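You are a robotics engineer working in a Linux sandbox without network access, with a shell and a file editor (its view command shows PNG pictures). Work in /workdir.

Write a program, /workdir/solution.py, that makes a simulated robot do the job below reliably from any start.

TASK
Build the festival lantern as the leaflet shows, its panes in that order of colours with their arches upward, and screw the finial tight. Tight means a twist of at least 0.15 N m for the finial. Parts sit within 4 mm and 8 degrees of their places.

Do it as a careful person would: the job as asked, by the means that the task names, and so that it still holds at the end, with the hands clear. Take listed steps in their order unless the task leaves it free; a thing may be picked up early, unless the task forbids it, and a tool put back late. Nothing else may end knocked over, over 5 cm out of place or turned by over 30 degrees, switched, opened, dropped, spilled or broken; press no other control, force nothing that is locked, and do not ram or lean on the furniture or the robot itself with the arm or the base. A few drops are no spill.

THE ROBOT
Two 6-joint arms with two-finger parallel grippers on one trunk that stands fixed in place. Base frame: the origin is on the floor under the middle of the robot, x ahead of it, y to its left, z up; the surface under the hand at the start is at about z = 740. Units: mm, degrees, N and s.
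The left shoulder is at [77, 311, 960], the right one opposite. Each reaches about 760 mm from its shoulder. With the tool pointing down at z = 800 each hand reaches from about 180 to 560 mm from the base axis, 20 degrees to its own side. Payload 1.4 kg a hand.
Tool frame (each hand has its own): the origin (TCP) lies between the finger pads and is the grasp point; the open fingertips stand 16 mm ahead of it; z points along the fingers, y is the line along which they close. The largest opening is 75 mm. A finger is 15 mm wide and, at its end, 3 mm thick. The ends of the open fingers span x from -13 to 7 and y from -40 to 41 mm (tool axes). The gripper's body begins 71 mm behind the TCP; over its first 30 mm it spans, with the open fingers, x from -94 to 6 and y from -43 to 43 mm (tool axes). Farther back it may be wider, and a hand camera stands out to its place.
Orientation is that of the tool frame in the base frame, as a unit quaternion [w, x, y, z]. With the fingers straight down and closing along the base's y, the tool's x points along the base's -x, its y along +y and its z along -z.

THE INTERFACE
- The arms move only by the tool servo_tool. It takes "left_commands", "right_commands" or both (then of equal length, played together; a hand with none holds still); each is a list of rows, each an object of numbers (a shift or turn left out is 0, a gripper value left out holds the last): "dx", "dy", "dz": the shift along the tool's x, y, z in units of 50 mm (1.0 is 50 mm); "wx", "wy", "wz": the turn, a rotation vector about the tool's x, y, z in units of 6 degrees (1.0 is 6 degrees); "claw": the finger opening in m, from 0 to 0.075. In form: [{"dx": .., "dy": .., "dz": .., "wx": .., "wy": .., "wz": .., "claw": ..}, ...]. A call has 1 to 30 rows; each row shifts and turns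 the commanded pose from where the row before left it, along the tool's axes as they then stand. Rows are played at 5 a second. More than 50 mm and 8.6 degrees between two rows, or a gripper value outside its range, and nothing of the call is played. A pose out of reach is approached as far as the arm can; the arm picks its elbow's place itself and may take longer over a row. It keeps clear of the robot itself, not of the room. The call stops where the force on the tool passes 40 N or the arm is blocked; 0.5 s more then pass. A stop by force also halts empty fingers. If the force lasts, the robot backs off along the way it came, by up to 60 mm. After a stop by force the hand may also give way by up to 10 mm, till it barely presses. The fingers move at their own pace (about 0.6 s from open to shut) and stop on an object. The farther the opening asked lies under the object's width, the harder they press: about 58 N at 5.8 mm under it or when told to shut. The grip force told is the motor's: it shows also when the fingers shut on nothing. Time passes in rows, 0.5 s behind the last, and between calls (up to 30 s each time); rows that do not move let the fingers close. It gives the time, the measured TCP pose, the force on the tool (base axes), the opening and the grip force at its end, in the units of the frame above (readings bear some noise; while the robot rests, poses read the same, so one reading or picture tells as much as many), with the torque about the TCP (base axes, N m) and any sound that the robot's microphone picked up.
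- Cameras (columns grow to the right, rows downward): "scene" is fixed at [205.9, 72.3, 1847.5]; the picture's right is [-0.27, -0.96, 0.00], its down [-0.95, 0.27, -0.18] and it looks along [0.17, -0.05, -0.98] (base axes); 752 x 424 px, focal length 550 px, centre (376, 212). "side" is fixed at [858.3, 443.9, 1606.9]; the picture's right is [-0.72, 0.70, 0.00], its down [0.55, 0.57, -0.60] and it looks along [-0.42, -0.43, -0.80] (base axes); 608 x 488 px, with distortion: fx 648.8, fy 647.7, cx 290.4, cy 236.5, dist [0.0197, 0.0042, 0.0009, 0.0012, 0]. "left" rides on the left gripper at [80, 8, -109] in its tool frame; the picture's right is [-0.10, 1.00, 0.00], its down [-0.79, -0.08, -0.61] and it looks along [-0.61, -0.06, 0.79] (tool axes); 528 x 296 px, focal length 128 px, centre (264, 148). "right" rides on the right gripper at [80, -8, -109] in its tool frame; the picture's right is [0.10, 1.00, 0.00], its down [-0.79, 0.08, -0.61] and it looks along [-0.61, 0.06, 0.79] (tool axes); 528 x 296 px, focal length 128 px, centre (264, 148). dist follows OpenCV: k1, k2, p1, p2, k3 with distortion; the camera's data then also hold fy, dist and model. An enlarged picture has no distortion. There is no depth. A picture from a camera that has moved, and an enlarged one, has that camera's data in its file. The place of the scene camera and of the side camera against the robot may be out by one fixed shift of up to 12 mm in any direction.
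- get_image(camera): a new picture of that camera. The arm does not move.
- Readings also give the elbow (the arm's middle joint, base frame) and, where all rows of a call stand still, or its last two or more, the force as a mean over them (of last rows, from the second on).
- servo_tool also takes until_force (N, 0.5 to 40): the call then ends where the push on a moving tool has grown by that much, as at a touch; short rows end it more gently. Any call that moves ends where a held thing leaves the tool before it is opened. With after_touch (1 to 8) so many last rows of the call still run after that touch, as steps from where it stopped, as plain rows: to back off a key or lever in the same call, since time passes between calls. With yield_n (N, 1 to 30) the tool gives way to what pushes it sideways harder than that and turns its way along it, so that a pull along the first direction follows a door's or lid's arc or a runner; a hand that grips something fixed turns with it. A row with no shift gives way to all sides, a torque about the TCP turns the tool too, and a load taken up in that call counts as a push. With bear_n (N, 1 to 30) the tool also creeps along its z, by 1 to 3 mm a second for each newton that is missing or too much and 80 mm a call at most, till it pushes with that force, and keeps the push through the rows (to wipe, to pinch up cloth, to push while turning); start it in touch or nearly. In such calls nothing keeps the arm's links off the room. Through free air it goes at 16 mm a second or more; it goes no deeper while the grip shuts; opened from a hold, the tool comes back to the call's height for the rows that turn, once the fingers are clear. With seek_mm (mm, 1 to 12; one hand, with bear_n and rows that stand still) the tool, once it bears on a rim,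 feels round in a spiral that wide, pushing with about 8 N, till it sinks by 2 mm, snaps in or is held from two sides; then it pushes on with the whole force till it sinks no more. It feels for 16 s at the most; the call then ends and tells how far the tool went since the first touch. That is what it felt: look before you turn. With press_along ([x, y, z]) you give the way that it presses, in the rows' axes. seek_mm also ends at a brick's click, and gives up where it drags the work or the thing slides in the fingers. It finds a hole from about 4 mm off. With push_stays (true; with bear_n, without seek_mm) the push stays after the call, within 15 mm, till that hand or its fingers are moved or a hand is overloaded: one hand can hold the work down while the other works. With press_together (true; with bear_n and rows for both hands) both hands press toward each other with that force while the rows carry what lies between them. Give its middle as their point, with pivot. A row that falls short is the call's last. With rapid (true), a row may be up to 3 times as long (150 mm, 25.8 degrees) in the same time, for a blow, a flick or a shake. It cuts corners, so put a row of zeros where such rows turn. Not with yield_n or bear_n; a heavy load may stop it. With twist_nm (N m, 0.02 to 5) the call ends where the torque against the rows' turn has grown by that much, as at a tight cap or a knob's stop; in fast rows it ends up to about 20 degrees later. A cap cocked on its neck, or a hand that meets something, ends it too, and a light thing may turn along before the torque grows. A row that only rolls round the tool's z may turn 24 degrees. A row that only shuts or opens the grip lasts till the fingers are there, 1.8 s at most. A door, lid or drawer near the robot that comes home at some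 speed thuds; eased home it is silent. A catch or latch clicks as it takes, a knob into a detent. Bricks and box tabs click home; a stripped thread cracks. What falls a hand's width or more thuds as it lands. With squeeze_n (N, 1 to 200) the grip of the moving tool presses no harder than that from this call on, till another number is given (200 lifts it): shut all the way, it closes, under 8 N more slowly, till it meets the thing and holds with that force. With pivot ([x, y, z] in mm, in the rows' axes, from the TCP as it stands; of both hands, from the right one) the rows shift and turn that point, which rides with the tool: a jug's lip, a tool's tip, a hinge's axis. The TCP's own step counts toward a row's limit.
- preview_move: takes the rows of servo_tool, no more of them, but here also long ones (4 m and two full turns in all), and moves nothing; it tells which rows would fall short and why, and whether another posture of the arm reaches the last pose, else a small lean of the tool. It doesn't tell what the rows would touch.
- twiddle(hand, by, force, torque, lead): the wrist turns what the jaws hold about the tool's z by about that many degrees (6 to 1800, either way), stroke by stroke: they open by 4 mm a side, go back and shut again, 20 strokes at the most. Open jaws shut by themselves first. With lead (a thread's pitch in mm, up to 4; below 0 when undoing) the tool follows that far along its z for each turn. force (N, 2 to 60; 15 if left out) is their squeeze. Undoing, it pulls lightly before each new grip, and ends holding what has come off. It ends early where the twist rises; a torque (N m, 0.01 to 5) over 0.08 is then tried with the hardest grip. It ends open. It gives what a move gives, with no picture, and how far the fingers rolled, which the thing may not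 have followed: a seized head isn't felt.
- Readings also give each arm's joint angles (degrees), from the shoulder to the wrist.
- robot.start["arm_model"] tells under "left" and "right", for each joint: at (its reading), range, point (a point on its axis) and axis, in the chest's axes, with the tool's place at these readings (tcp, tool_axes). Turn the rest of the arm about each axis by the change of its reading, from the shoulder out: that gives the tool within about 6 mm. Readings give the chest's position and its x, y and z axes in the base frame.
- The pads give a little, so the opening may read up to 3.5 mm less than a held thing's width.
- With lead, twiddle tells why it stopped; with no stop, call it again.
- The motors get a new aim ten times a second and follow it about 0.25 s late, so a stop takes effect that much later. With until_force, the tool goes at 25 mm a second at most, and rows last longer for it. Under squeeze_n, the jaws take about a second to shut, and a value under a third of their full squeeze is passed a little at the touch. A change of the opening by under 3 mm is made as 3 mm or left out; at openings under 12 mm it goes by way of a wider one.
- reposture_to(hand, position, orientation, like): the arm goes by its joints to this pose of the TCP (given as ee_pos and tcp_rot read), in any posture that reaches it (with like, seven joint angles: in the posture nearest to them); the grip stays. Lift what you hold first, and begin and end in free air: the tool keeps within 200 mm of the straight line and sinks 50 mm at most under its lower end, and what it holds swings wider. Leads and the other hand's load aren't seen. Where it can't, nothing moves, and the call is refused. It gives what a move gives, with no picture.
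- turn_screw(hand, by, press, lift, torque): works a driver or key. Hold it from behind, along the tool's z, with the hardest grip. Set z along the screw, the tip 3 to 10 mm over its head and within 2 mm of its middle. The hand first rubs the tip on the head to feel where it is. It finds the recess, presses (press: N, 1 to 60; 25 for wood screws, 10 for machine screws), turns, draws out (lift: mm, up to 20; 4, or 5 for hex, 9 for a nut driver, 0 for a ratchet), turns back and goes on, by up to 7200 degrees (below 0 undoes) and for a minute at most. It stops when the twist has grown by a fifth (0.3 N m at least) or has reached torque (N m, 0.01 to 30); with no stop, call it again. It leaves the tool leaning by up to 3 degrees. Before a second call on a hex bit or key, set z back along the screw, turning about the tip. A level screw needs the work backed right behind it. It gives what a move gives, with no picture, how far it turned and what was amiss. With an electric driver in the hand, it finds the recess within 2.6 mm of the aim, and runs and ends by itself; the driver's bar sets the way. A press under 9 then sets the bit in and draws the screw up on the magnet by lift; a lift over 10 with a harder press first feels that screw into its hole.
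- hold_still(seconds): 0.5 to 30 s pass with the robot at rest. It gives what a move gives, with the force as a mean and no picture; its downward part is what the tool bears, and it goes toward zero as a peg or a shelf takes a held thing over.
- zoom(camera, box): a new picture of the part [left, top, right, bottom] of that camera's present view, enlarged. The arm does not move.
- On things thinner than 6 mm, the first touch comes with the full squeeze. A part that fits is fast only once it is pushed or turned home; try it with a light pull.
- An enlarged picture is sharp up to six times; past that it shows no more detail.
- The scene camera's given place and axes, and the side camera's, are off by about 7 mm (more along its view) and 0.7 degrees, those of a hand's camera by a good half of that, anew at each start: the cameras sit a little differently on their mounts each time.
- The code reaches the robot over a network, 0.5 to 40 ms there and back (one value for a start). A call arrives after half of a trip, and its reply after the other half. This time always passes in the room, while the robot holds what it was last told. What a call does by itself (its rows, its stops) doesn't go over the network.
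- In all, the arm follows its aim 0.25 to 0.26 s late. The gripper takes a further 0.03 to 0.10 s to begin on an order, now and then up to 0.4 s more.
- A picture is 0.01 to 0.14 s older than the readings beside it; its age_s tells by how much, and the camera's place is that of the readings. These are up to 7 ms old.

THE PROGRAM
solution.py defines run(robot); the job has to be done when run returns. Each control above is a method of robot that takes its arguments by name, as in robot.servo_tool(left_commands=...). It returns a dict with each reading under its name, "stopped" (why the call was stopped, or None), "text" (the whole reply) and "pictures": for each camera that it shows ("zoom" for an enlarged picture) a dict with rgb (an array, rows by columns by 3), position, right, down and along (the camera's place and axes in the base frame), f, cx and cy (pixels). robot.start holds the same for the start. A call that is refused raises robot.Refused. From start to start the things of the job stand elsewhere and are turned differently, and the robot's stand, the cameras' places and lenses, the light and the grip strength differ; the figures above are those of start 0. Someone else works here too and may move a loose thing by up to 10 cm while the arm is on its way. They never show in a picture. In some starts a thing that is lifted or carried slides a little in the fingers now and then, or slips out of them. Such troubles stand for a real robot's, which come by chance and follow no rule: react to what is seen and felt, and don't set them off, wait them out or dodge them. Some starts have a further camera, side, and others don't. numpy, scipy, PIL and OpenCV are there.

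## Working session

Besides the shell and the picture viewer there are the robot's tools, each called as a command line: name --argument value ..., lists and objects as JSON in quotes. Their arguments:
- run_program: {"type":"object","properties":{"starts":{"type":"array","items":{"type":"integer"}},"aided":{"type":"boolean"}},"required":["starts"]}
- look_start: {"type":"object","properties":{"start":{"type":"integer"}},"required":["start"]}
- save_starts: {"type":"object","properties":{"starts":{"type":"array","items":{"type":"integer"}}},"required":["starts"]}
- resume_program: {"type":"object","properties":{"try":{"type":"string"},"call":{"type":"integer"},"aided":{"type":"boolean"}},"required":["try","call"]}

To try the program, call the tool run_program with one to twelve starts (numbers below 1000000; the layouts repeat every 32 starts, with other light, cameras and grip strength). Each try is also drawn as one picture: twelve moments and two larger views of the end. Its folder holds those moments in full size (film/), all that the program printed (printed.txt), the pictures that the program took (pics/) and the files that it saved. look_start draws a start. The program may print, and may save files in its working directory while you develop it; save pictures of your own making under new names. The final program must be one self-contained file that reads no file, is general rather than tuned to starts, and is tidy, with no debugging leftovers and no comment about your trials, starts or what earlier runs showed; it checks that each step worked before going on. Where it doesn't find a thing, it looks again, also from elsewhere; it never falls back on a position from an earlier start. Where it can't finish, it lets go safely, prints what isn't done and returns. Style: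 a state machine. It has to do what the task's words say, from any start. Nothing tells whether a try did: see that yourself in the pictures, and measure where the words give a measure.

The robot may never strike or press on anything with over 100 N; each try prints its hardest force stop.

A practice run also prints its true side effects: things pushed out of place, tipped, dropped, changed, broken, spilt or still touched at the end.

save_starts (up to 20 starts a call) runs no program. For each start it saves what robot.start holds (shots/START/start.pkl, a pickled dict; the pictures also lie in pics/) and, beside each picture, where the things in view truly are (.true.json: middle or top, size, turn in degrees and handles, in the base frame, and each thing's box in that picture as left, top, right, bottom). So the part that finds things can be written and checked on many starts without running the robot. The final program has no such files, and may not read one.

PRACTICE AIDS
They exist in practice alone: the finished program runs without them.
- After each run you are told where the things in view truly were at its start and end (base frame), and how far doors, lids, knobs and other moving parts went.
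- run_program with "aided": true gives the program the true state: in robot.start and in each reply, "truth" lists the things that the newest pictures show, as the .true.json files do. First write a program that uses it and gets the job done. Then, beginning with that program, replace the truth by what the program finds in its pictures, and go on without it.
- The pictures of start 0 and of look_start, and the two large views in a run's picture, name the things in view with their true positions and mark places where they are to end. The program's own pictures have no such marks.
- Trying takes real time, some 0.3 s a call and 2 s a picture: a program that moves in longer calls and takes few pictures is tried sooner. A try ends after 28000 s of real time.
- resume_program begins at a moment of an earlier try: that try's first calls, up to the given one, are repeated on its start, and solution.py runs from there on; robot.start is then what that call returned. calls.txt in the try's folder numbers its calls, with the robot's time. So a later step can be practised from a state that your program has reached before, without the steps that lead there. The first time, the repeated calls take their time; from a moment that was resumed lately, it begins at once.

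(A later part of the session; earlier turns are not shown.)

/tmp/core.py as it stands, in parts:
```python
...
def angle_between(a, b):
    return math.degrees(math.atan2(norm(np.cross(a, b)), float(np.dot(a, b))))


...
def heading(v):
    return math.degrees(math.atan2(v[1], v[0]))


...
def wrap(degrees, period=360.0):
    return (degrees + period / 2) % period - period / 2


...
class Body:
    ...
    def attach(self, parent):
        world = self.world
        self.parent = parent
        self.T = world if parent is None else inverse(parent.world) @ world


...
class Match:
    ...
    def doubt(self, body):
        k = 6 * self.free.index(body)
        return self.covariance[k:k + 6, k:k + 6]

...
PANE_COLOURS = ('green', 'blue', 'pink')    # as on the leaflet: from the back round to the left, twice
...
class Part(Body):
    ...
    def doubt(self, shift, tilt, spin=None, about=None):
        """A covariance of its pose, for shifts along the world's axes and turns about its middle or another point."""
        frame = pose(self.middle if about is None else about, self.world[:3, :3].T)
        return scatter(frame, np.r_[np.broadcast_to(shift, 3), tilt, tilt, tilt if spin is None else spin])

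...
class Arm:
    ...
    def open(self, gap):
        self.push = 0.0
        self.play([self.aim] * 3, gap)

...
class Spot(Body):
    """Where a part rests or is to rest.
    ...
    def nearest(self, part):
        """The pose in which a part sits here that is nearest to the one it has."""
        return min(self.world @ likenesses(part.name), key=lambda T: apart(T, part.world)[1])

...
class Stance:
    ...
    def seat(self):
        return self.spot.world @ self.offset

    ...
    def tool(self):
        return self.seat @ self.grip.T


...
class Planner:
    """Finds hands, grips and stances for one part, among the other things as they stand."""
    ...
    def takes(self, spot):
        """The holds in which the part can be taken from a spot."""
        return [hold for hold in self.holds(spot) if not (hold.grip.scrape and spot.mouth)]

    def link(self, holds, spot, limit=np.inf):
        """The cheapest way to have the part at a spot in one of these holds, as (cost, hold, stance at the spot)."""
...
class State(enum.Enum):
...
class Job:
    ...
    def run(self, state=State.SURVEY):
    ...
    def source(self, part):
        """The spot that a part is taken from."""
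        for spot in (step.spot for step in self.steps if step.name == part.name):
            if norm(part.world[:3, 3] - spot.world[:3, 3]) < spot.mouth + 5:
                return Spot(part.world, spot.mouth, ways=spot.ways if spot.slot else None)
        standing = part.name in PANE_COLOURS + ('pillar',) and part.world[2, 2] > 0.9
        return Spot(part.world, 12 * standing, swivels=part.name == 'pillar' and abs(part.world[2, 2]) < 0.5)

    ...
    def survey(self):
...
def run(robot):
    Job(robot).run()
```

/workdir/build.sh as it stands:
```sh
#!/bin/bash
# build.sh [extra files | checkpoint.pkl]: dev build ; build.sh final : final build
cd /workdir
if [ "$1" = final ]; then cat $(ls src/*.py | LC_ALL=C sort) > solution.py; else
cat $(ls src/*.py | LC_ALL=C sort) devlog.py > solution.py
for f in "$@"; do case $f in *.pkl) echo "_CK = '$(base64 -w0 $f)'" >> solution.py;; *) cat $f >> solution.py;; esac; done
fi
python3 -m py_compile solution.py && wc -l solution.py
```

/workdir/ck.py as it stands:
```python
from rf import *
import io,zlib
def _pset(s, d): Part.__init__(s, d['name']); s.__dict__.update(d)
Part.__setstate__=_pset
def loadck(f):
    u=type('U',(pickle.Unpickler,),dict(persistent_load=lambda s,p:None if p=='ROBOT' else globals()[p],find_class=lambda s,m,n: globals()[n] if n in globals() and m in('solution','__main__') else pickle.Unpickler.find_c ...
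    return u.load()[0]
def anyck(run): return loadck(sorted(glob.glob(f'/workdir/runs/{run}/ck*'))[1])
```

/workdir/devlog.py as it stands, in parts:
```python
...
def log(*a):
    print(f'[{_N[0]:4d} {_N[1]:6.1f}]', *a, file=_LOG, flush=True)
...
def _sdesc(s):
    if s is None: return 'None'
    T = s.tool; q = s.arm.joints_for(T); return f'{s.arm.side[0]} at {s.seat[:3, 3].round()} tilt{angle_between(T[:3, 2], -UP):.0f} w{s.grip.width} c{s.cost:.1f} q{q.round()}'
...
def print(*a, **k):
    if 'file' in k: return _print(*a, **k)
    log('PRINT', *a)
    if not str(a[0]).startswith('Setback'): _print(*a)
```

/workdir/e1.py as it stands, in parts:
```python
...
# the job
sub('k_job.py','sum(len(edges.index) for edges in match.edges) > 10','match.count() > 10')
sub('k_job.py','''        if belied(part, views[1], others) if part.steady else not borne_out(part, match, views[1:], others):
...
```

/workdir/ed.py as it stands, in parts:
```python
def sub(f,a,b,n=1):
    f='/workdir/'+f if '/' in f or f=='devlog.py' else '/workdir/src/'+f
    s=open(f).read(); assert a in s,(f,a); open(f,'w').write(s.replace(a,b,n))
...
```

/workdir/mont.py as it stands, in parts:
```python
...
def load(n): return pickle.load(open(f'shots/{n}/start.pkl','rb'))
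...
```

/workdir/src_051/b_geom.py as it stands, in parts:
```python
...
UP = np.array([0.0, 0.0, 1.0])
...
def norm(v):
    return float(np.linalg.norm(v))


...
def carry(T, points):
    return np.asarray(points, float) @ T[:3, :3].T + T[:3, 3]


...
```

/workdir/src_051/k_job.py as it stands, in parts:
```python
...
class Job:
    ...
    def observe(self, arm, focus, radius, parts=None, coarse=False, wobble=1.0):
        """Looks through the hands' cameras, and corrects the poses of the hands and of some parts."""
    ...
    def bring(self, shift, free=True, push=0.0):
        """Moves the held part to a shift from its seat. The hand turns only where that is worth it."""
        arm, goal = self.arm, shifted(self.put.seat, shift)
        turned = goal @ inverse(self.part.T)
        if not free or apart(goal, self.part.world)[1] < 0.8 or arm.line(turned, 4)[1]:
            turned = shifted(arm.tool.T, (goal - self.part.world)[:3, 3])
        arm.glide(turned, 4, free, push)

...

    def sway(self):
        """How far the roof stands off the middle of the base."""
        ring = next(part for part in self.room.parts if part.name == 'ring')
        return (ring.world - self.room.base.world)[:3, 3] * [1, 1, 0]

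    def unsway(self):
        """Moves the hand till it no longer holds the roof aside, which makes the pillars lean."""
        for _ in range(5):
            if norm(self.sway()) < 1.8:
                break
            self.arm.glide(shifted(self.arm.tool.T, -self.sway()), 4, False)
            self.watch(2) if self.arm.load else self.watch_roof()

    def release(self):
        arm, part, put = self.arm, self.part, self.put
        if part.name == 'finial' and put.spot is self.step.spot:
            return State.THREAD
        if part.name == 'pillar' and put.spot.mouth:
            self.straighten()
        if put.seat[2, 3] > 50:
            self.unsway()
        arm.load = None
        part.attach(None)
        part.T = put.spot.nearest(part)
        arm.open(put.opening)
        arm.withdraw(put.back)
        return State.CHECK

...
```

```bash
cd /workdir && cat lean.py | head -40; cat lean2.py | head -50
```

```text
import sys,re,glob
for run in sys.argv[1:]:
    for f in sorted(glob.glob(f'runs/{run}_start*/log.txt')):
        L=open(f,errors='ignore').read().splitlines()
        for i,l in enumerate(L):
            if "'squeeze_n': 3}" in l or "'squeeze_n': 3.0}" in l:
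                # following lines until check
                out=[]
                for j in range(i,min(i+30,len(L))):
                    if 'STATE check' in L[j]:
                        out+= [x for x in L[j+1:j+5] if 'tilt' in x or 'SETBACK' in x][:2]
                        break
                    if ' play ' in L[j] or 'TEXT' in L[j] or 'SETBACK' in L[j]: out.append(L[j])
                prev=[x for x in L[max(0,i-3):i] if 'tilt' in x][-1:]
                print('==',f.split('/')[1])
                for x in prev+out:
                    x=re.sub(r'\s+',' ',x); x=re.sub(r'\[ ','[',x)
                    print('   ',x[:170])
from dev import *
import sys,re,glob,pickle
def vec(s): return np.array([float(x) for x in s.split()])
for run in sys.argv[1:]:
  for d in sorted(glob.glob(f'/workdir/runs/{run}_*')):
    try: O={o['n']:o for o in pickle.load(open(d+'/obs.pkl','rb')) if o['n']>0}
    except Exception as e: continue
    L=open(d+'/log.txt').read().split('\n'); n=0; loose=False; last=None
    for i,l in enumerate(L):
        m=re.search(r' obs(\d+) ',l)
        if m: n=int(m[1])
        if 'STATE fetch' in l: loose=False
        m=re.search(r'play (\w) n\d+ claw (\S+) .*tcp \[(.*?)\] err \[(.*?)\].* F \[(.*?)\] M \[(.*?)\] gap (\S+) g(\S+)',l)
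        if m:
            if "'squeeze_n': 3.0" in l: loose=True
            if m[2]=='18.0' and 'STATE release' in L[i-1]+L[i-2]:
                o=O[n]; out=[]
                pill=[(p[1]) for p in o['parts'] if p[0]=='pillar' and p[1][2,3]>10]
                for mm in (last,m):
                    T=o['tool'].copy(); T[:3,3]=vec(mm[3]); gap=round(float(mm[7]))
                    ds=[]
                    for P in pill:
                        pts=carry(inverse(T)@P,Part('pillar').skin)
                        ds.append((min(distance_to(h,pts) for h in hand_solids(gap)),round(heading(P[:3,3]))))
                    out.append('%.1f@%d'%min(ds) if ds else '-')
                j=next(k for k in range(i,len(L)) if 'STATE check' in L[k]); k=next(k for k in range(j+1,len(L)) if 'STATE ' in L[k] or k==len(L)-1)
                blk='\n'.join(L[i-1:k+1]); bad='SETBACK' in blk or 'DOUBTFUL' in blk or 'thud' in blk
                R=o['tool'][:3,:3]
                if loose or bad: print(d[-12:],l[1:5],m[1],'loose' if loose else 'firm ',vec(last[3]).round(),out,f'tilt {np.degrees(np.arccos(-R[2,2])):.0f} gap {last[7]} F {last[5]}','BAD' if bad else '')
            last=m
```

```bash
cd /workdir && ls x*.py; n=$(grep -n "DOUBTFUL" runs/051_start162/log.txt | head -1 | cut -d: -f1); sed -n "$((n-48)),$((n+1))p" runs/051_start162/log.txt | cut -c1-260
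```

```text
x1.py
x2.py
x3.py
x4.py
x5.py
x6.py
x7.py
xb.pysed: invalid option -- '1'
Usage: sed [OPTION]... {script-only-if-no-other-script} [input-file]...

  -n, --quiet, --silent
                 suppress automatic printing of pattern space
      --debug
                 annotate program execution
  -e script, --expression=script
                 add the script to the commands to be executed
  -f script-file, --file=script-file
                 add the contents of script-file to the commands to be executed
  --follow-symlinks
                 follow symlinks when processing in place
  -i[SUFFIX], --in-place[=SUFFIX]
                 edit files in place (makes backup if SUFFIX supplied)
  -l N, --line-length=N
                 specify the desired line-wrap length for the 'l' command
  --posix
                 disable all GNU extensions.
  -E, -r, --regexp-extended
                 use extended regular expressions in the script
                 (for portability use POSIX -E).
  -s, --separate
                 consider files as separate rather than as a single,
                 continuous long stream.
      --sandbox
                 operate in sandbox mode (disable e/r/w commands).
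  -u, --unbuffered
                 load minimal amounts of data from the input files and flush
                 the output buffers more often
  -z, --null-data
                 separate lines by NUL characters
      --help     display this help and exit
      --version  output version information and exit

If no -e, --expression, -f, or --file option is given, then the first
non-option argument is taken as the sed script to interpret.  All
remaining arguments are names of input files; if no input files are
specified, then the standard input is read.

GNU sed home page: <https://www.gnu.org/software/sed/>.
General help using GNU software: <https://www.gnu.org/gethelp/>.
```

```bash
cd /workdir; export OMP_NUM_THREADS=1 OPENBLAS_NUM_THREADS=1; python3 lean2.py 045 048 049 051 2>&1 | cut -c1-170 | tail -70; python3 lean.py 051 | grep -A16 start162 | cut -c1-200 | head -60
```

```text
045_start100 1014 l loose [ 54.  -4. 103.] ['8.7@-30', '8.6@-30'] tilt 35 gap 4.3 F -2.9  1.5  2.9 BAD
045_start101  541 l loose [ 22. -50. 107.] ['12.3@-90', '13.1@-30'] tilt 24 gap 6.2 F -0.8  0.1  6.8 
045_start102  559 l loose [ 25. -48. 108.] ['14.0@-30', '13.4@-30'] tilt 25 gap 5.7 F -1.6  1.4  2.9 
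045_start102  613 l loose [ 54.   3. 107.] ['14.1@30', '12.4@30'] tilt 26 gap 6.5 F -3.4 -0.9  1.2 
045_start102  840 l firm  [ 28.  51. 105.] ['11.9@30', '11.6@30'] tilt 20 gap 3.4 F  1.  -0.3  6.8 BAD
045_start103  597 l loose [ 53.  -4. 103.] ['6.8@-30', '3.7@30'] tilt 48 gap 6.4 F -2.3  0.6  2.3 
045_start103  906 r firm  [-28.  50. 106.] ['8.5@150', '8.1@150'] tilt 39 gap 3.2 F  0.2 -0.5  3.2 BAD
045_start104  605 l loose [ 53.  -3. 106.] ['9.6@-30', '9.2@-30'] tilt 36 gap 4.3 F -3.2  0.8  1.4 
045_start105  546 r firm  [ 31. -49. 103.] ['8.2@-89', '8.3@-89'] tilt 39 gap 3.4 F -0.3  0.4  2.4 BAD
045_start107 1056 l loose [46.  5. 68.] ['-2.4@30', '-6.0@30'] tilt 39 gap 4.1 F -0.1 -1.5  0.3 BAD
/045_start97  463 l loose [ 24. -47. 105.] ['13.8@-90', '13.2@-30'] tilt 22 gap 4.3 F -1.7  2.5  0.9 
/045_start98  687 l loose [ 54.  -5. 108.] ['7.6@-30', '8.0@-30'] tilt 38 gap 7.6 F -3.   1.   2.2 
048_start109  482 l loose [ 25. -46. 106.] ['13.7@-29', '13.7@-29'] tilt 24 gap 5.5 F -2.   1.4  4.5 
048_start109  879 l firm  [-32.  48. 105.] ['12.1@150', '11.1@150'] tilt 21 gap 3.1 F  0.3 -0.4  8.8 BAD
048_start110  598 l loose [ 53.  -4. 104.] ['8.6@-30', '6.7@29'] tilt 43 gap 6.6 F -3.1  0.6  0.8 
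048_start112  570 l loose [ 22. -50. 109.] ['11.9@-90', '12.7@-90'] tilt 23 gap 6.2 F 0.  0.8 5.3 
048_start113  607 l loose [ 23. -45. 104.] ['13.2@-30', '11.5@-30'] tilt 27 gap 7.0 F -2.3  1.8  2.3 
048_start113  676 l loose [ 54.  -3. 105.] ['8.7@-30', '9.0@-30'] tilt 38 gap 5.6 F -3.   1.5  3.2 
048_start114  518 l loose [ 25. -46. 105.] ['12.9@-30', '12.9@-90'] tilt 22 gap 4.6 F -2.   1.9  1.2 
048_start115  553 l loose [ 24. -46. 107.] ['14.0@-30', '12.3@-30'] tilt 26 gap 6.6 F 0.4 0.8 4.4 
048_start115  595 l loose [ 52.   3. 105.] ['14.1@30', '12.6@30'] tilt 26 gap 6.3 F -2.8 -0.4  0.9 
048_start115  844 l firm  [-25.  51. 108.] ['7.9@90', '8.7@90'] tilt 33 gap 3.3 F  0.9 -1.3  3.3 BAD
048_start116  482 l loose [ 24. -48. 105.] ['13.7@-90', '13.6@-90'] tilt 23 gap 4.6 F -2.   2.6  3.1 
048_start117  563 l loose [ 51.  -3. 108.] ['8.3@-30', '9.0@-30'] tilt 45 gap 5.9 F 0.2 0.4 2.4 
048_start118  561 l loose [ 29. -43. 104.] ['9.3@-29', '10.1@-29'] tilt 39 gap 6.6 F -2.6  3.   1.5 
048_start118  607 l loose [ 53.  -2. 105.] ['10.3@-30', '9.9@30'] tilt 37 gap 5.5 F -0.5 -0.3  1.8 
048_start119  481 l loose [ 24. -47. 107.] ['14.2@-30', '12.8@-30'] tilt 22 gap 4.1 F -2.   1.5  1.6 
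049_start129  536 l loose [ 24. -47. 109.] ['14.9@-30', '14.6@-90'] tilt 22 gap 4.2 F -0.9  2.1  1.7 
049_start131  495 l loose [ 51.  -4. 105.] ['8.7@-30', '8.7@-30'] tilt 38 gap 6.1 F -3.7  0.5  2.6 
049_start131  584 l loose [ 29. -44. 106.] ['9.9@-30', '9.9@-30'] tilt 37 gap 5.5 F -2.6  2.3  2.  
049_start131 1330 l firm  [-58.  -2. 106.] ['1.2@151', '5.1@151'] tilt 1 gap 3.2 F -0.2  0.9  2.9 BAD
049_start132  608 l loose [ 55.  -2. 105.] ['9.6@-30', '8.6@-30'] tilt 35 gap 4.0 F -1.7  0.   2.3 
049_start133  512 l loose [ 21. -47. 106.] ['11.5@-90', '13.5@-90'] tilt 25 gap 6.0 F -2.9  1.6  4.7 
049_start134  517 l loose [ 26. -51. 108.] ['14.2@-90', '13.3@-30'] tilt 25 gap 5.8 F  0.3 -0.2  4.5 
049_start134  567 l loose [ 52.   3. 106.] ['13.4@-30', '13.1@-30'] tilt 27 gap 6.8 F -3.5  0.6  2.3 
049_start134  782 l firm  [-101.  348.   92.] ['242.2@90', '241.7@90'] tilt 20 gap 3.1 F -0.2  0.7  7.3 BAD
049_start134 1396 l loose [ 53.   0. 104.] ['11.3@-30', '11.7@-30'] tilt 26 gap 6.9 F -1.2 -1.5  4.2 
049_start135  631 l loose [ 53.  -3. 105.] ['7.3@30', '5.3@30'] tilt 47 gap 6.1 F -2.2 -0.2  1.7 BAD
049_start136  570 l loose [ 53.  -4. 105.] ['8.5@-30', '9.4@-30'] tilt 35 gap 4.3 F -1.5  0.8  1.5 
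049_start143  978 r loose [ 52.   2. 104.] ['9.4@30', '8.9@-30'] tilt 43 gap 6.6 F -0.7 -0.1  2.6 
051_start162  624 l loose [ 54.  -3. 106.] ['9.6@-30', '9.7@-30'] tilt 38 gap 7.7 F -1.2  1.7  4.9 BAD
051_start163  713 l loose [ 52.  -2. 105.] ['10.1@-30', '9.9@-30'] tilt 38 gap 6.2 F -3.1  0.8  2.2 
051_start163  790 l loose [ 30. -44. 104.] ['8.8@-30', '8.8@-30'] tilt 38 gap 5.5 F -0.1 -0.2  4.6 
051_start164  625 l loose [ 56.  -2. 109.] ['10.0@-30', '9.5@-30'] tilt 32 gap 4.0 F -1.1  1.   4.  
051_start166  555 l loose [ 27. -50. 108.] ['13.6@-30', '13.2@-30'] tilt 24 gap 5.8 F -0.8  0.2  2.9 
051_start166  601 l loose [ 53.   2. 104.] ['13.4@-30', '12.6@-30'] tilt 26 gap 7.0 F -3.1  0.6  3.1 
051_start171  545 l loose [ 24. -46. 106.] ['13.8@-30', '13.7@-30'] tilt 27 gap 6.3 F -2.5  1.8  1.6 
051_start171  595 l loose [ 52.   5. 106.] ['12.7@30', '12.3@30'] tilt 26 gap 6.3 F -3.   0.4  2.1 BAD
051_start172  530 l loose [ 55.  -5. 104.] ['7.6@-30', '7.7@-30'] tilt 38 gap 6.6 F -2.9  0.8  2.3 
051_start172  607 l loose [ 30. -44. 103.] ['8.5@-30', '9.8@-30'] tilt 37 gap 5.9 F -0.5 -0.2  4.  
051_start174  580 l loose [ 52.  -5. 105.] ['7.1@-30', '8.4@-30'] tilt 43 gap 6.2 F -2.7  2.1  1.5 
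051_start177  514 l loose [ 24. -45. 104.] ['13.1@-29', '11.3@-29'] tilt 27 gap 7.0 F -2.   1.6  2.3 
051_start177  564 l loose [ 52.  -2. 104.] ['10.0@-29', '10.6@-29'] tilt 37 gap 5.4 F -3.2  0.6  0.2 
051_start181  628 l loose [ 53.  -3. 103.] ['6.9@30', '2.8@30'] tilt 47 gap 6.2 F -3.4  0.5  1.3 
051_start182  675 l loose [ 28. -44. 104.] ['10.5@-29', '10.9@-29'] tilt 39 gap 7.0 F -2.5  2.4  0.9 
051_start182  759 l loose [ 55.  -4. 106.] ['8.6@-30', '10.5@-30'] tilt 36 gap 5.5 F -4.3  1.   1.1 
== 051_start162
    [616 638.6] green [57.14 -0.05 32.13] ax[-17.34 0.16] | est-true [0.13 0.07 0.11] tilt 18 moved [0.11 -0.04 0.13 0.06 -0.13 -0.03] sup 103/0.81
    [617 641.4] play l n6 claw 0 {'squeeze_n': 3.0} tcp [31.03 -2.63 115.66] err [-0.7 -0.8 -0.52] 0.45 F [-0.8 1.1 0. ] M [-0.03 -0.03 0. ] gap 3.8 g6.0
    [618 642.5] play l n3 claw None tcp [31.33 -2.74 109.57] err [-1.26 -0.44 1.48] 0.48 F [0.5 0. 0.8] M [0.01 0.02 -0.02] gap 3.8 g5.3
    [622 645.7] play l n8 claw None tcp [48.84 -2.85 108.2 ] err [-7.32 -0.96 -0.74] 1.74 F [-0.4 -1.3 1.4] M [-0.04 0.14 0.03] gap 6.5 g6.4
    [623 647.5] play l n4 claw None tcp [53.97 -2.59 106.05] err [-4.62 -0.88 3.12] 1.11 F [-1.2 1.7 4.9] M [0.03 0.14 -0.03] gap 7.7 g5.9
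    [624 648.9] TEXT heard: thud
    [624 648.9] play l n3 claw 18.0 tcp [55.43 -2.37 105.4 ] err [-3.11 -0.66 2.44] 0.67 F [-1.1 0.3 0.7] M [-0.02 0.02 -0.02] gap 17.8 g0.0
    [625 650.4] play l n5 claw None tcp [51.39 6.94 135.09] err [-0.36 -0.82 -1.97] 0.31 F [0.8 -0.4 -0.4] M [0.01 0.01 0. ] gap 17.8 g0.1
    [628 650.4] green [58.92 0.51 17.7 ] ax[-0.58 -0.47] | est-true [27.48 50.16 1.7 ] tilt 3 moved [-1.36 -0.28 1.53 -0.44 0.52 2.26] sup 30/0.32
    [628 650.4] DOUBTFUL ['pillar [-57.18 33.62 15.96] ax[-0.12 -0.01] | est-true [-54.29 -1.39 37.96] tilt 80']
== 051_start163
    [696 594.2] green [58.26 0.6 31.78] ax[-17.83 0.12] | est-true [-0.13 -0.31 0.64] tilt 18 moved [0.05 -0.14 0.04 -0.06 -0.02 -0.03] sup 84/0.80
    [697 596.9] play l n6 claw 0 {'squeeze_n': 3.0} tcp [30.92 -0.74 118.34] err [0.5 0.1 0.71] 0.27 F [0.1 -0.3 0.1] M [-0.03 -0.02 0.02] gap 3.8 g6.4
    [698 598.2] play l n4 claw None tcp [30.71 -1.59 111.36] err [-0.16 -0.31 1.41] 0.19 F [-0.4 0.2 0.6] M [-0.01 0.02 0.01] gap 3.8 g6.5
    [702 600.3] play l n3 claw None tcp [30.45 -0.94 116.72] err [-0.39 0.36 -2.86] 0.28 F [0.3 0.1 -0.5] M [-0.02 0.01 -0.01] gap 3.8 g6.8
    [706 603.1] play l n6 claw 0 {'squeeze_n': 3.0} tcp [30.19 -1.23 116.33] err [-0.39 0.36 -2.56] 0.28 F [-1.2 -0.4 0.4] M [-0.01 0. -0.02] gap 3.8 g5.8
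```

```bash
cd /workdir && cat x7.py; cat x6.py | head -40
```

```text
# dev only: the far panes on a bare base
def experiment(job):
    job.survey()
    job.steps = [s for s in job.steps if s.name in PANE_COLOURS and abs(wrap(heading(s.spot.T[:3, 3]))) < 65]
    _BUDGET[0] = 420
    job.run(State.CHOOSE)
# dev only: drops parts on purpose, to practise picking them up again
import re as _re
_SAB = dict(done=set(), rng=None)
_carry0, _choose0 = Job.carry, Job.choose
def _sab_carry(self):
    step, arm, rng = self.step, self.arm, _SAB['rng']
    if id(step) not in _SAB['done'] and self.put.spot is step.spot:
        _SAB['done'].add(id(step))
        if rng.random() < _SAB['p'].get(step.turn[0], 0):
            put = self.put = self.restance(self.put, self.put.spot, self.holding())
            way = route(self.room, arm, arm.joints_for(shifted(put.tool, put.way[-1])), arm.gap)
            if self.witness and arm.distance(way, self.witness) < ELBOW_ROOM: self.park(self.witness)
            k = int(rng.integers(1, max(2, min(15, len(way) * 2 // 3))))
            arm.follow(way[:k]); log('SABOTAGE', _pdesc(self.part))
            arm.play([arm.aim] * 3, arm.gap + 25); arm.play([arm.aim] * 3, 0)
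            raise Setback('dropped on purpose')
    return _carry0(self)
def _sab_choose(self):
    if self.step and self.setbacks > 9 and not self.step.part and not (self.arm and self.arm.load):
        used = [s.part for s in self.steps]; p = sorted((p for p in self.room.parts if p.name == self.step.name and p not in used), key=lambda p: p.steady)[0]
        log('SKIP', _pdesc(p)); self.step.part = p; self.setbacks = 0; self.doubtful = []
        if p.name not in PANE_COLOURS + ('pillar',): return State.FINISH
    r = _choose0(self)
    return State.FINISH if self.step and self.step.turn[0] > max(_SAB['p']) else r
Job.carry, Job.choose = _sab_carry, _sab_choose
_recover0 = Job.recover
def _sab_recover(self):
    r = _recover0(self)
    return State.CHOOSE if self.setbacks > 9 and r in (State.SEARCH, State.EXAMINE) else r
Job.recover = _sab_recover
def experiment(job):
    m = _re.search(r'start(\d+)', _os.getcwd()); n = int(m.group(1)) if m else int(abs(job.robot.start['left_ee_pos'][0] * 10))
    _SAB['rng'] = np.random.default_rng(n); _SAB['p'] = [{0: .5, 1: .5, 2: .6}, {3: .6}, {4: .7, 5: .7, 6: .7, 7: .7}][n % 3]; _BUDGET[0] = _X6
    log('MODE', _os.getcwd(), n, _SAB['p']); job.run()
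```

```bash
cd /workdir && python3 - <<'E'
from ed import *
sub('k_job.py','''    def sway(self):
''','''    def pane_off_square(self):
        """Looks at a pane that stands in its slot between loose fingers. Gives how far its top is off its place."""
        part, spot, held = self.part, self.put.spot, self.part.T
        part.attach(None)
        part.T = spot.nearest(part)
        self.observe(self.arm, part.centre, part.radius + 10, {part: part.doubt((0.7, 0.7, 1.5), 2.5, 1, np.zeros(3))}, wobble=2)
        off = carry(part.world - spot.world, 79 * UP)
        part.attach(self.arm.tool)
        part.T = held
        return off

    def square_up(self):
        """Brings a loosely held pane down and upright, so that it leans on no pillar when it is let go."""
        shift = self.put.home - 1.8 * UP
        for k in range(5):
            off = self.pane_off_square()
            if norm(off[:2]) < 1.0 + 0.2 * k and off[2] < 1:
                break
            shift = shift - np.clip(off, [-3, -3, 0], [3, 3, 1.5])
            self.bring(shift, False)

    def sway(self):
''')
sub('k_job.py','''        if put.seat[2, 3] > 50:
            self.unsway()
        arm.load = None
''','''        if put.home.any():
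            self.square_up()
        if put.seat[2, 3] > 50:
            self.unsway()
        arm.load = None
''')
E
grep -n "def carry" -A6 src/b_geom.py
python3 - <<'E'
import pickle
O=pickle.load(open('/workdir/runs/051_start163/obs.pkl','rb'))
o=[o for o in O if o['n']>0 and o['call']>713][0]
t=o['truth']; t=t['things'] if isinstance(t,dict) else t
print(t[:3])
E
```

```text
47:def carry(T, points):
48-    return np.asarray(points, float) @ T[:3, :3].T + T[:3, 3]
49-
50-
51:def carry_each(poses, points):
52-    """Points as each of many poses carries them."""
53-    return poses[:, None, :3, 3] + points @ poses[:, :3, :3].swapaxes(1, 2)
54-
55-
56-def poses_of(places, rotations):
57-    poses = np.tile(np.eye(4), (len(places), 1, 1))
[{'name': 'lantern pillar', 'centre': [623.0, 37.0, 818.0], 'size': [15.0, 15.0, 106.0], 'yaw': -110.0, 'tilt': 0, 'foot_top_z': [765.0, 871.0]}, {'name': 'lantern pane', 'centre': [465.0, 342.0, 792.0], 'size': [47.0, 4.0, 86.0], 'yaw': -90.0, 'tilt': 0, 'foot_top_z': [749.0, 835.0]}, {'name': 'lantern pillar', 'centre': [565.0, 4.0, 818.0], 'size': [15.0, 15.0, 106.0], 'yaw': -119.0, 'tilt': 0, 'foot_top_z': [765.0, 871.0]}]
```

```bash
cd /workdir && cat > x8.py <<'E'
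# dev only: leaning panes again and again
_L = dict(rng=np.random.default_rng(0), n=0, lean=18)
_manners0, _choose0, _sq0, _pos0 = Spot.manners, Job.choose, Job.square_up, Job.pane_off_square
def _manners(self, grip, held):
    m = _manners0(self, grip, held)
    return m[{14: 3, 18: 4}[_L['lean']]:][:1] if self.slot and self.parent and m else m
Spot.manners = _manners
def _tr(job):
    t = _TRUTH[0]; t = t['things'] if isinstance(t, dict) else t or []
    near = [x for x in t if norm((np.array(x['centre']) - job.O)[:2]) < 110 and ('pillar' in x['name'] or 'pane' in x['name'])]
    return ' '.join(f"{'P' if 'pillar' in x['name'] else 'pane'}{(np.array(x['centre']) - job.O).round().astype(int).tolist()}t{x['tilt']}".replace(' ', '') for x in sorted(near, key=lambda x: -x['centre'][0])[:3])
def _pos(self):
    off = _pos0(self); log('LAB look', _L['n'], 'off', off.round(1), 'gap', self.arm.gap, 'F', self.arm.force, 'wit', bool(self.witness), _tr(self)); return off
Job.pane_off_square = _pos
def _sq(self):
    _L['n'] += 1; v = _L['rng'].random() < 0.5
    log('LAB trial', _L['n'], 'variant', 'FIX' if v else 'BASE', 'lean', _L['lean'], self.arm.side, f'tilt {angle_between(self.arm.tool.T[:3, 2], -UP):.0f}', self.put.spot.T[:2, 3].round())
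    _sq0(self) if v else self.pane_off_square()
Job.square_up = _sq
_check0 = Job.check
def _chk(self):
    try: return _check0(self)
    finally:
        if self.put.home.any(): log('LAB after', _L['n'], _tr(self))
Job.check = _chk
def _lab_choose(self):
    if not self.doubtful and all(s.part for s in self.steps):
        step = self.step = self.steps[-1]; part = self.part = step.part; self.setbacks = 0; self.room.mishaps = []; self.misfits = 0
        _L['lean'] = int(_L['rng'].choice([14, 18, 18]))
        planner = Planner(self.room, self.arms, part); takes = planner.takes(self.source(part))
        far = [t for t in takes if angle_between(t.tool[:3, 2], -UP) > 28]
        _, self.take, self.put = planner.link(far, step.spot)
        if not self.take: _, self.take, self.put = planner.link(takes, step.spot)
        if not self.take: log('LAB no take'); return State.FINISH
        self.asides = itertools.cycle((0, 0, 1.2, -1.2, 2.2, -2.2))
        log('   take', _sdesc(self.take), '| put', _sdesc(self.put))
        if _N[0] > _BUDGET[0] - 80: return State.END
        return State.FETCH
    return _choose0(self)
Job.choose = _lab_choose
def experiment(job):
    _L['rng'] = np.random.default_rng(int(abs(job.robot.start['left_ee_pos'][0] * 10 + job.robot.start['left_ft_force'][0] * 1000))); _BUDGET[0] = 1900
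    job.survey()
    job.steps = job.steps[:8] + [s for s in job.steps if s.name in PANE_COLOURS and abs(wrap(heading(s.spot.T[:3, 3]))) < 5]
    job.run(State.CHOOSE)
E
cat > t_lab.py <<'E'
from ck import *
import re
# offline: can slot 0 be taken upright and put leaning in layout 9?
f=sorted(glob.glob('/workdir/runs/051_start169/ck*_choose.pkl'))
for x in f:
    job=loadck(x)
    s=[s for s in job.steps if s.name in PANE_COLOURS and abs(wrap(heading(s.spot.T[:3, 3]))) < 5][0]
    if s.part: break
print(x)
m0=Spot.manners
for k in (3,4):
    Spot.manners=lambda self,g,h: m0(self,g,h)[k:][:1] if self.slot and self.parent and m0(self,g,h) else m0(self,g,h)
    pl=Planner(job.room,job.arms,s.part); takes=pl.takes(job.source(s.part))
    print([(t.arm.side[0],round(angle_between(t.tool[:3,2],-UP)),round(t.cost+t.grip.cost)) for t in takes])
    for T in (takes,[t for t in takes if angle_between(t.tool[:3,2],-UP)>28]):
        c,a,b=pl.link(T,s.spot); print(c,a and (a.arm.side,angle_between(a.tool[:3,2],-UP),angle_between(b.tool[:3,2],-UP),b.home))
E
export OMP_NUM_THREADS=1 OPENBLAS_NUM_THREADS=1; python3 t_lab.py
```

```text
/workdir/runs/051_start169/ck0576_choose.pkl
[('r', 20, 5), ('r', 30, 8), ('r', 35, 8), ('l', 35, 8), ('r', 30, 9), ('l', 30, 9), ('l', 30, 10), ('r', 40, 10), ('r', 25, 10), ('r', 10, 11), ('l', 40, 11), ('l', 25, 12), ('l', 40, 15), ('l', 45, 15), ('r', 40, 17), ('r', 45, 17), ('r', 45, 17), ('r', 50, 19), ('l', 45, 21), ('l', 50, 23)]
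21.571232936801767 ('right', 19.810223720833232, 24.294596360088168, array([19.11, -0.01,  2.37]))
25.685000492095696 ('right', 34.80867913820106, 37.39193157036691, array([19.11, -0.01,  2.37]))
[('r', 20, 5), ('r', 30, 8), ('r', 35, 8), ('l', 35, 8), ('r', 30, 9), ('l', 30, 9), ('l', 30, 10), ('r', 40, 10), ('r', 25, 10), ('r', 10, 11), ('l', 40, 11), ('l', 25, 12), ('l', 40, 15), ('l', 45, 15), ('r', 40, 17), ('r', 45, 17), ('r', 45, 17), ('r', 50, 19), ('l', 45, 21), ('l', 50, 23)]
23.361246446413233 ('right', 19.810223720833232, 26.711850698637537, array([24.41, -0.01,  3.9 ]))
27.545068150227607 ('right', 34.80867913820106, 38.86136001344732, array([24.41, -0.01,  3.9 ]))
```

```bash
cd /workdir && sed -i "s/far = \[t for t in takes if angle_between(t.tool\[:3, 2\], -UP) > 28\]/far = [t for t in takes if angle_between(t.tool[:3, 2], -UP) > 28 and t.arm.side == 'left']/" x8.py && ./build.sh x8.py && rm -rf src_052 && cp -r src src_052
```

```text
2996 solution.py
```

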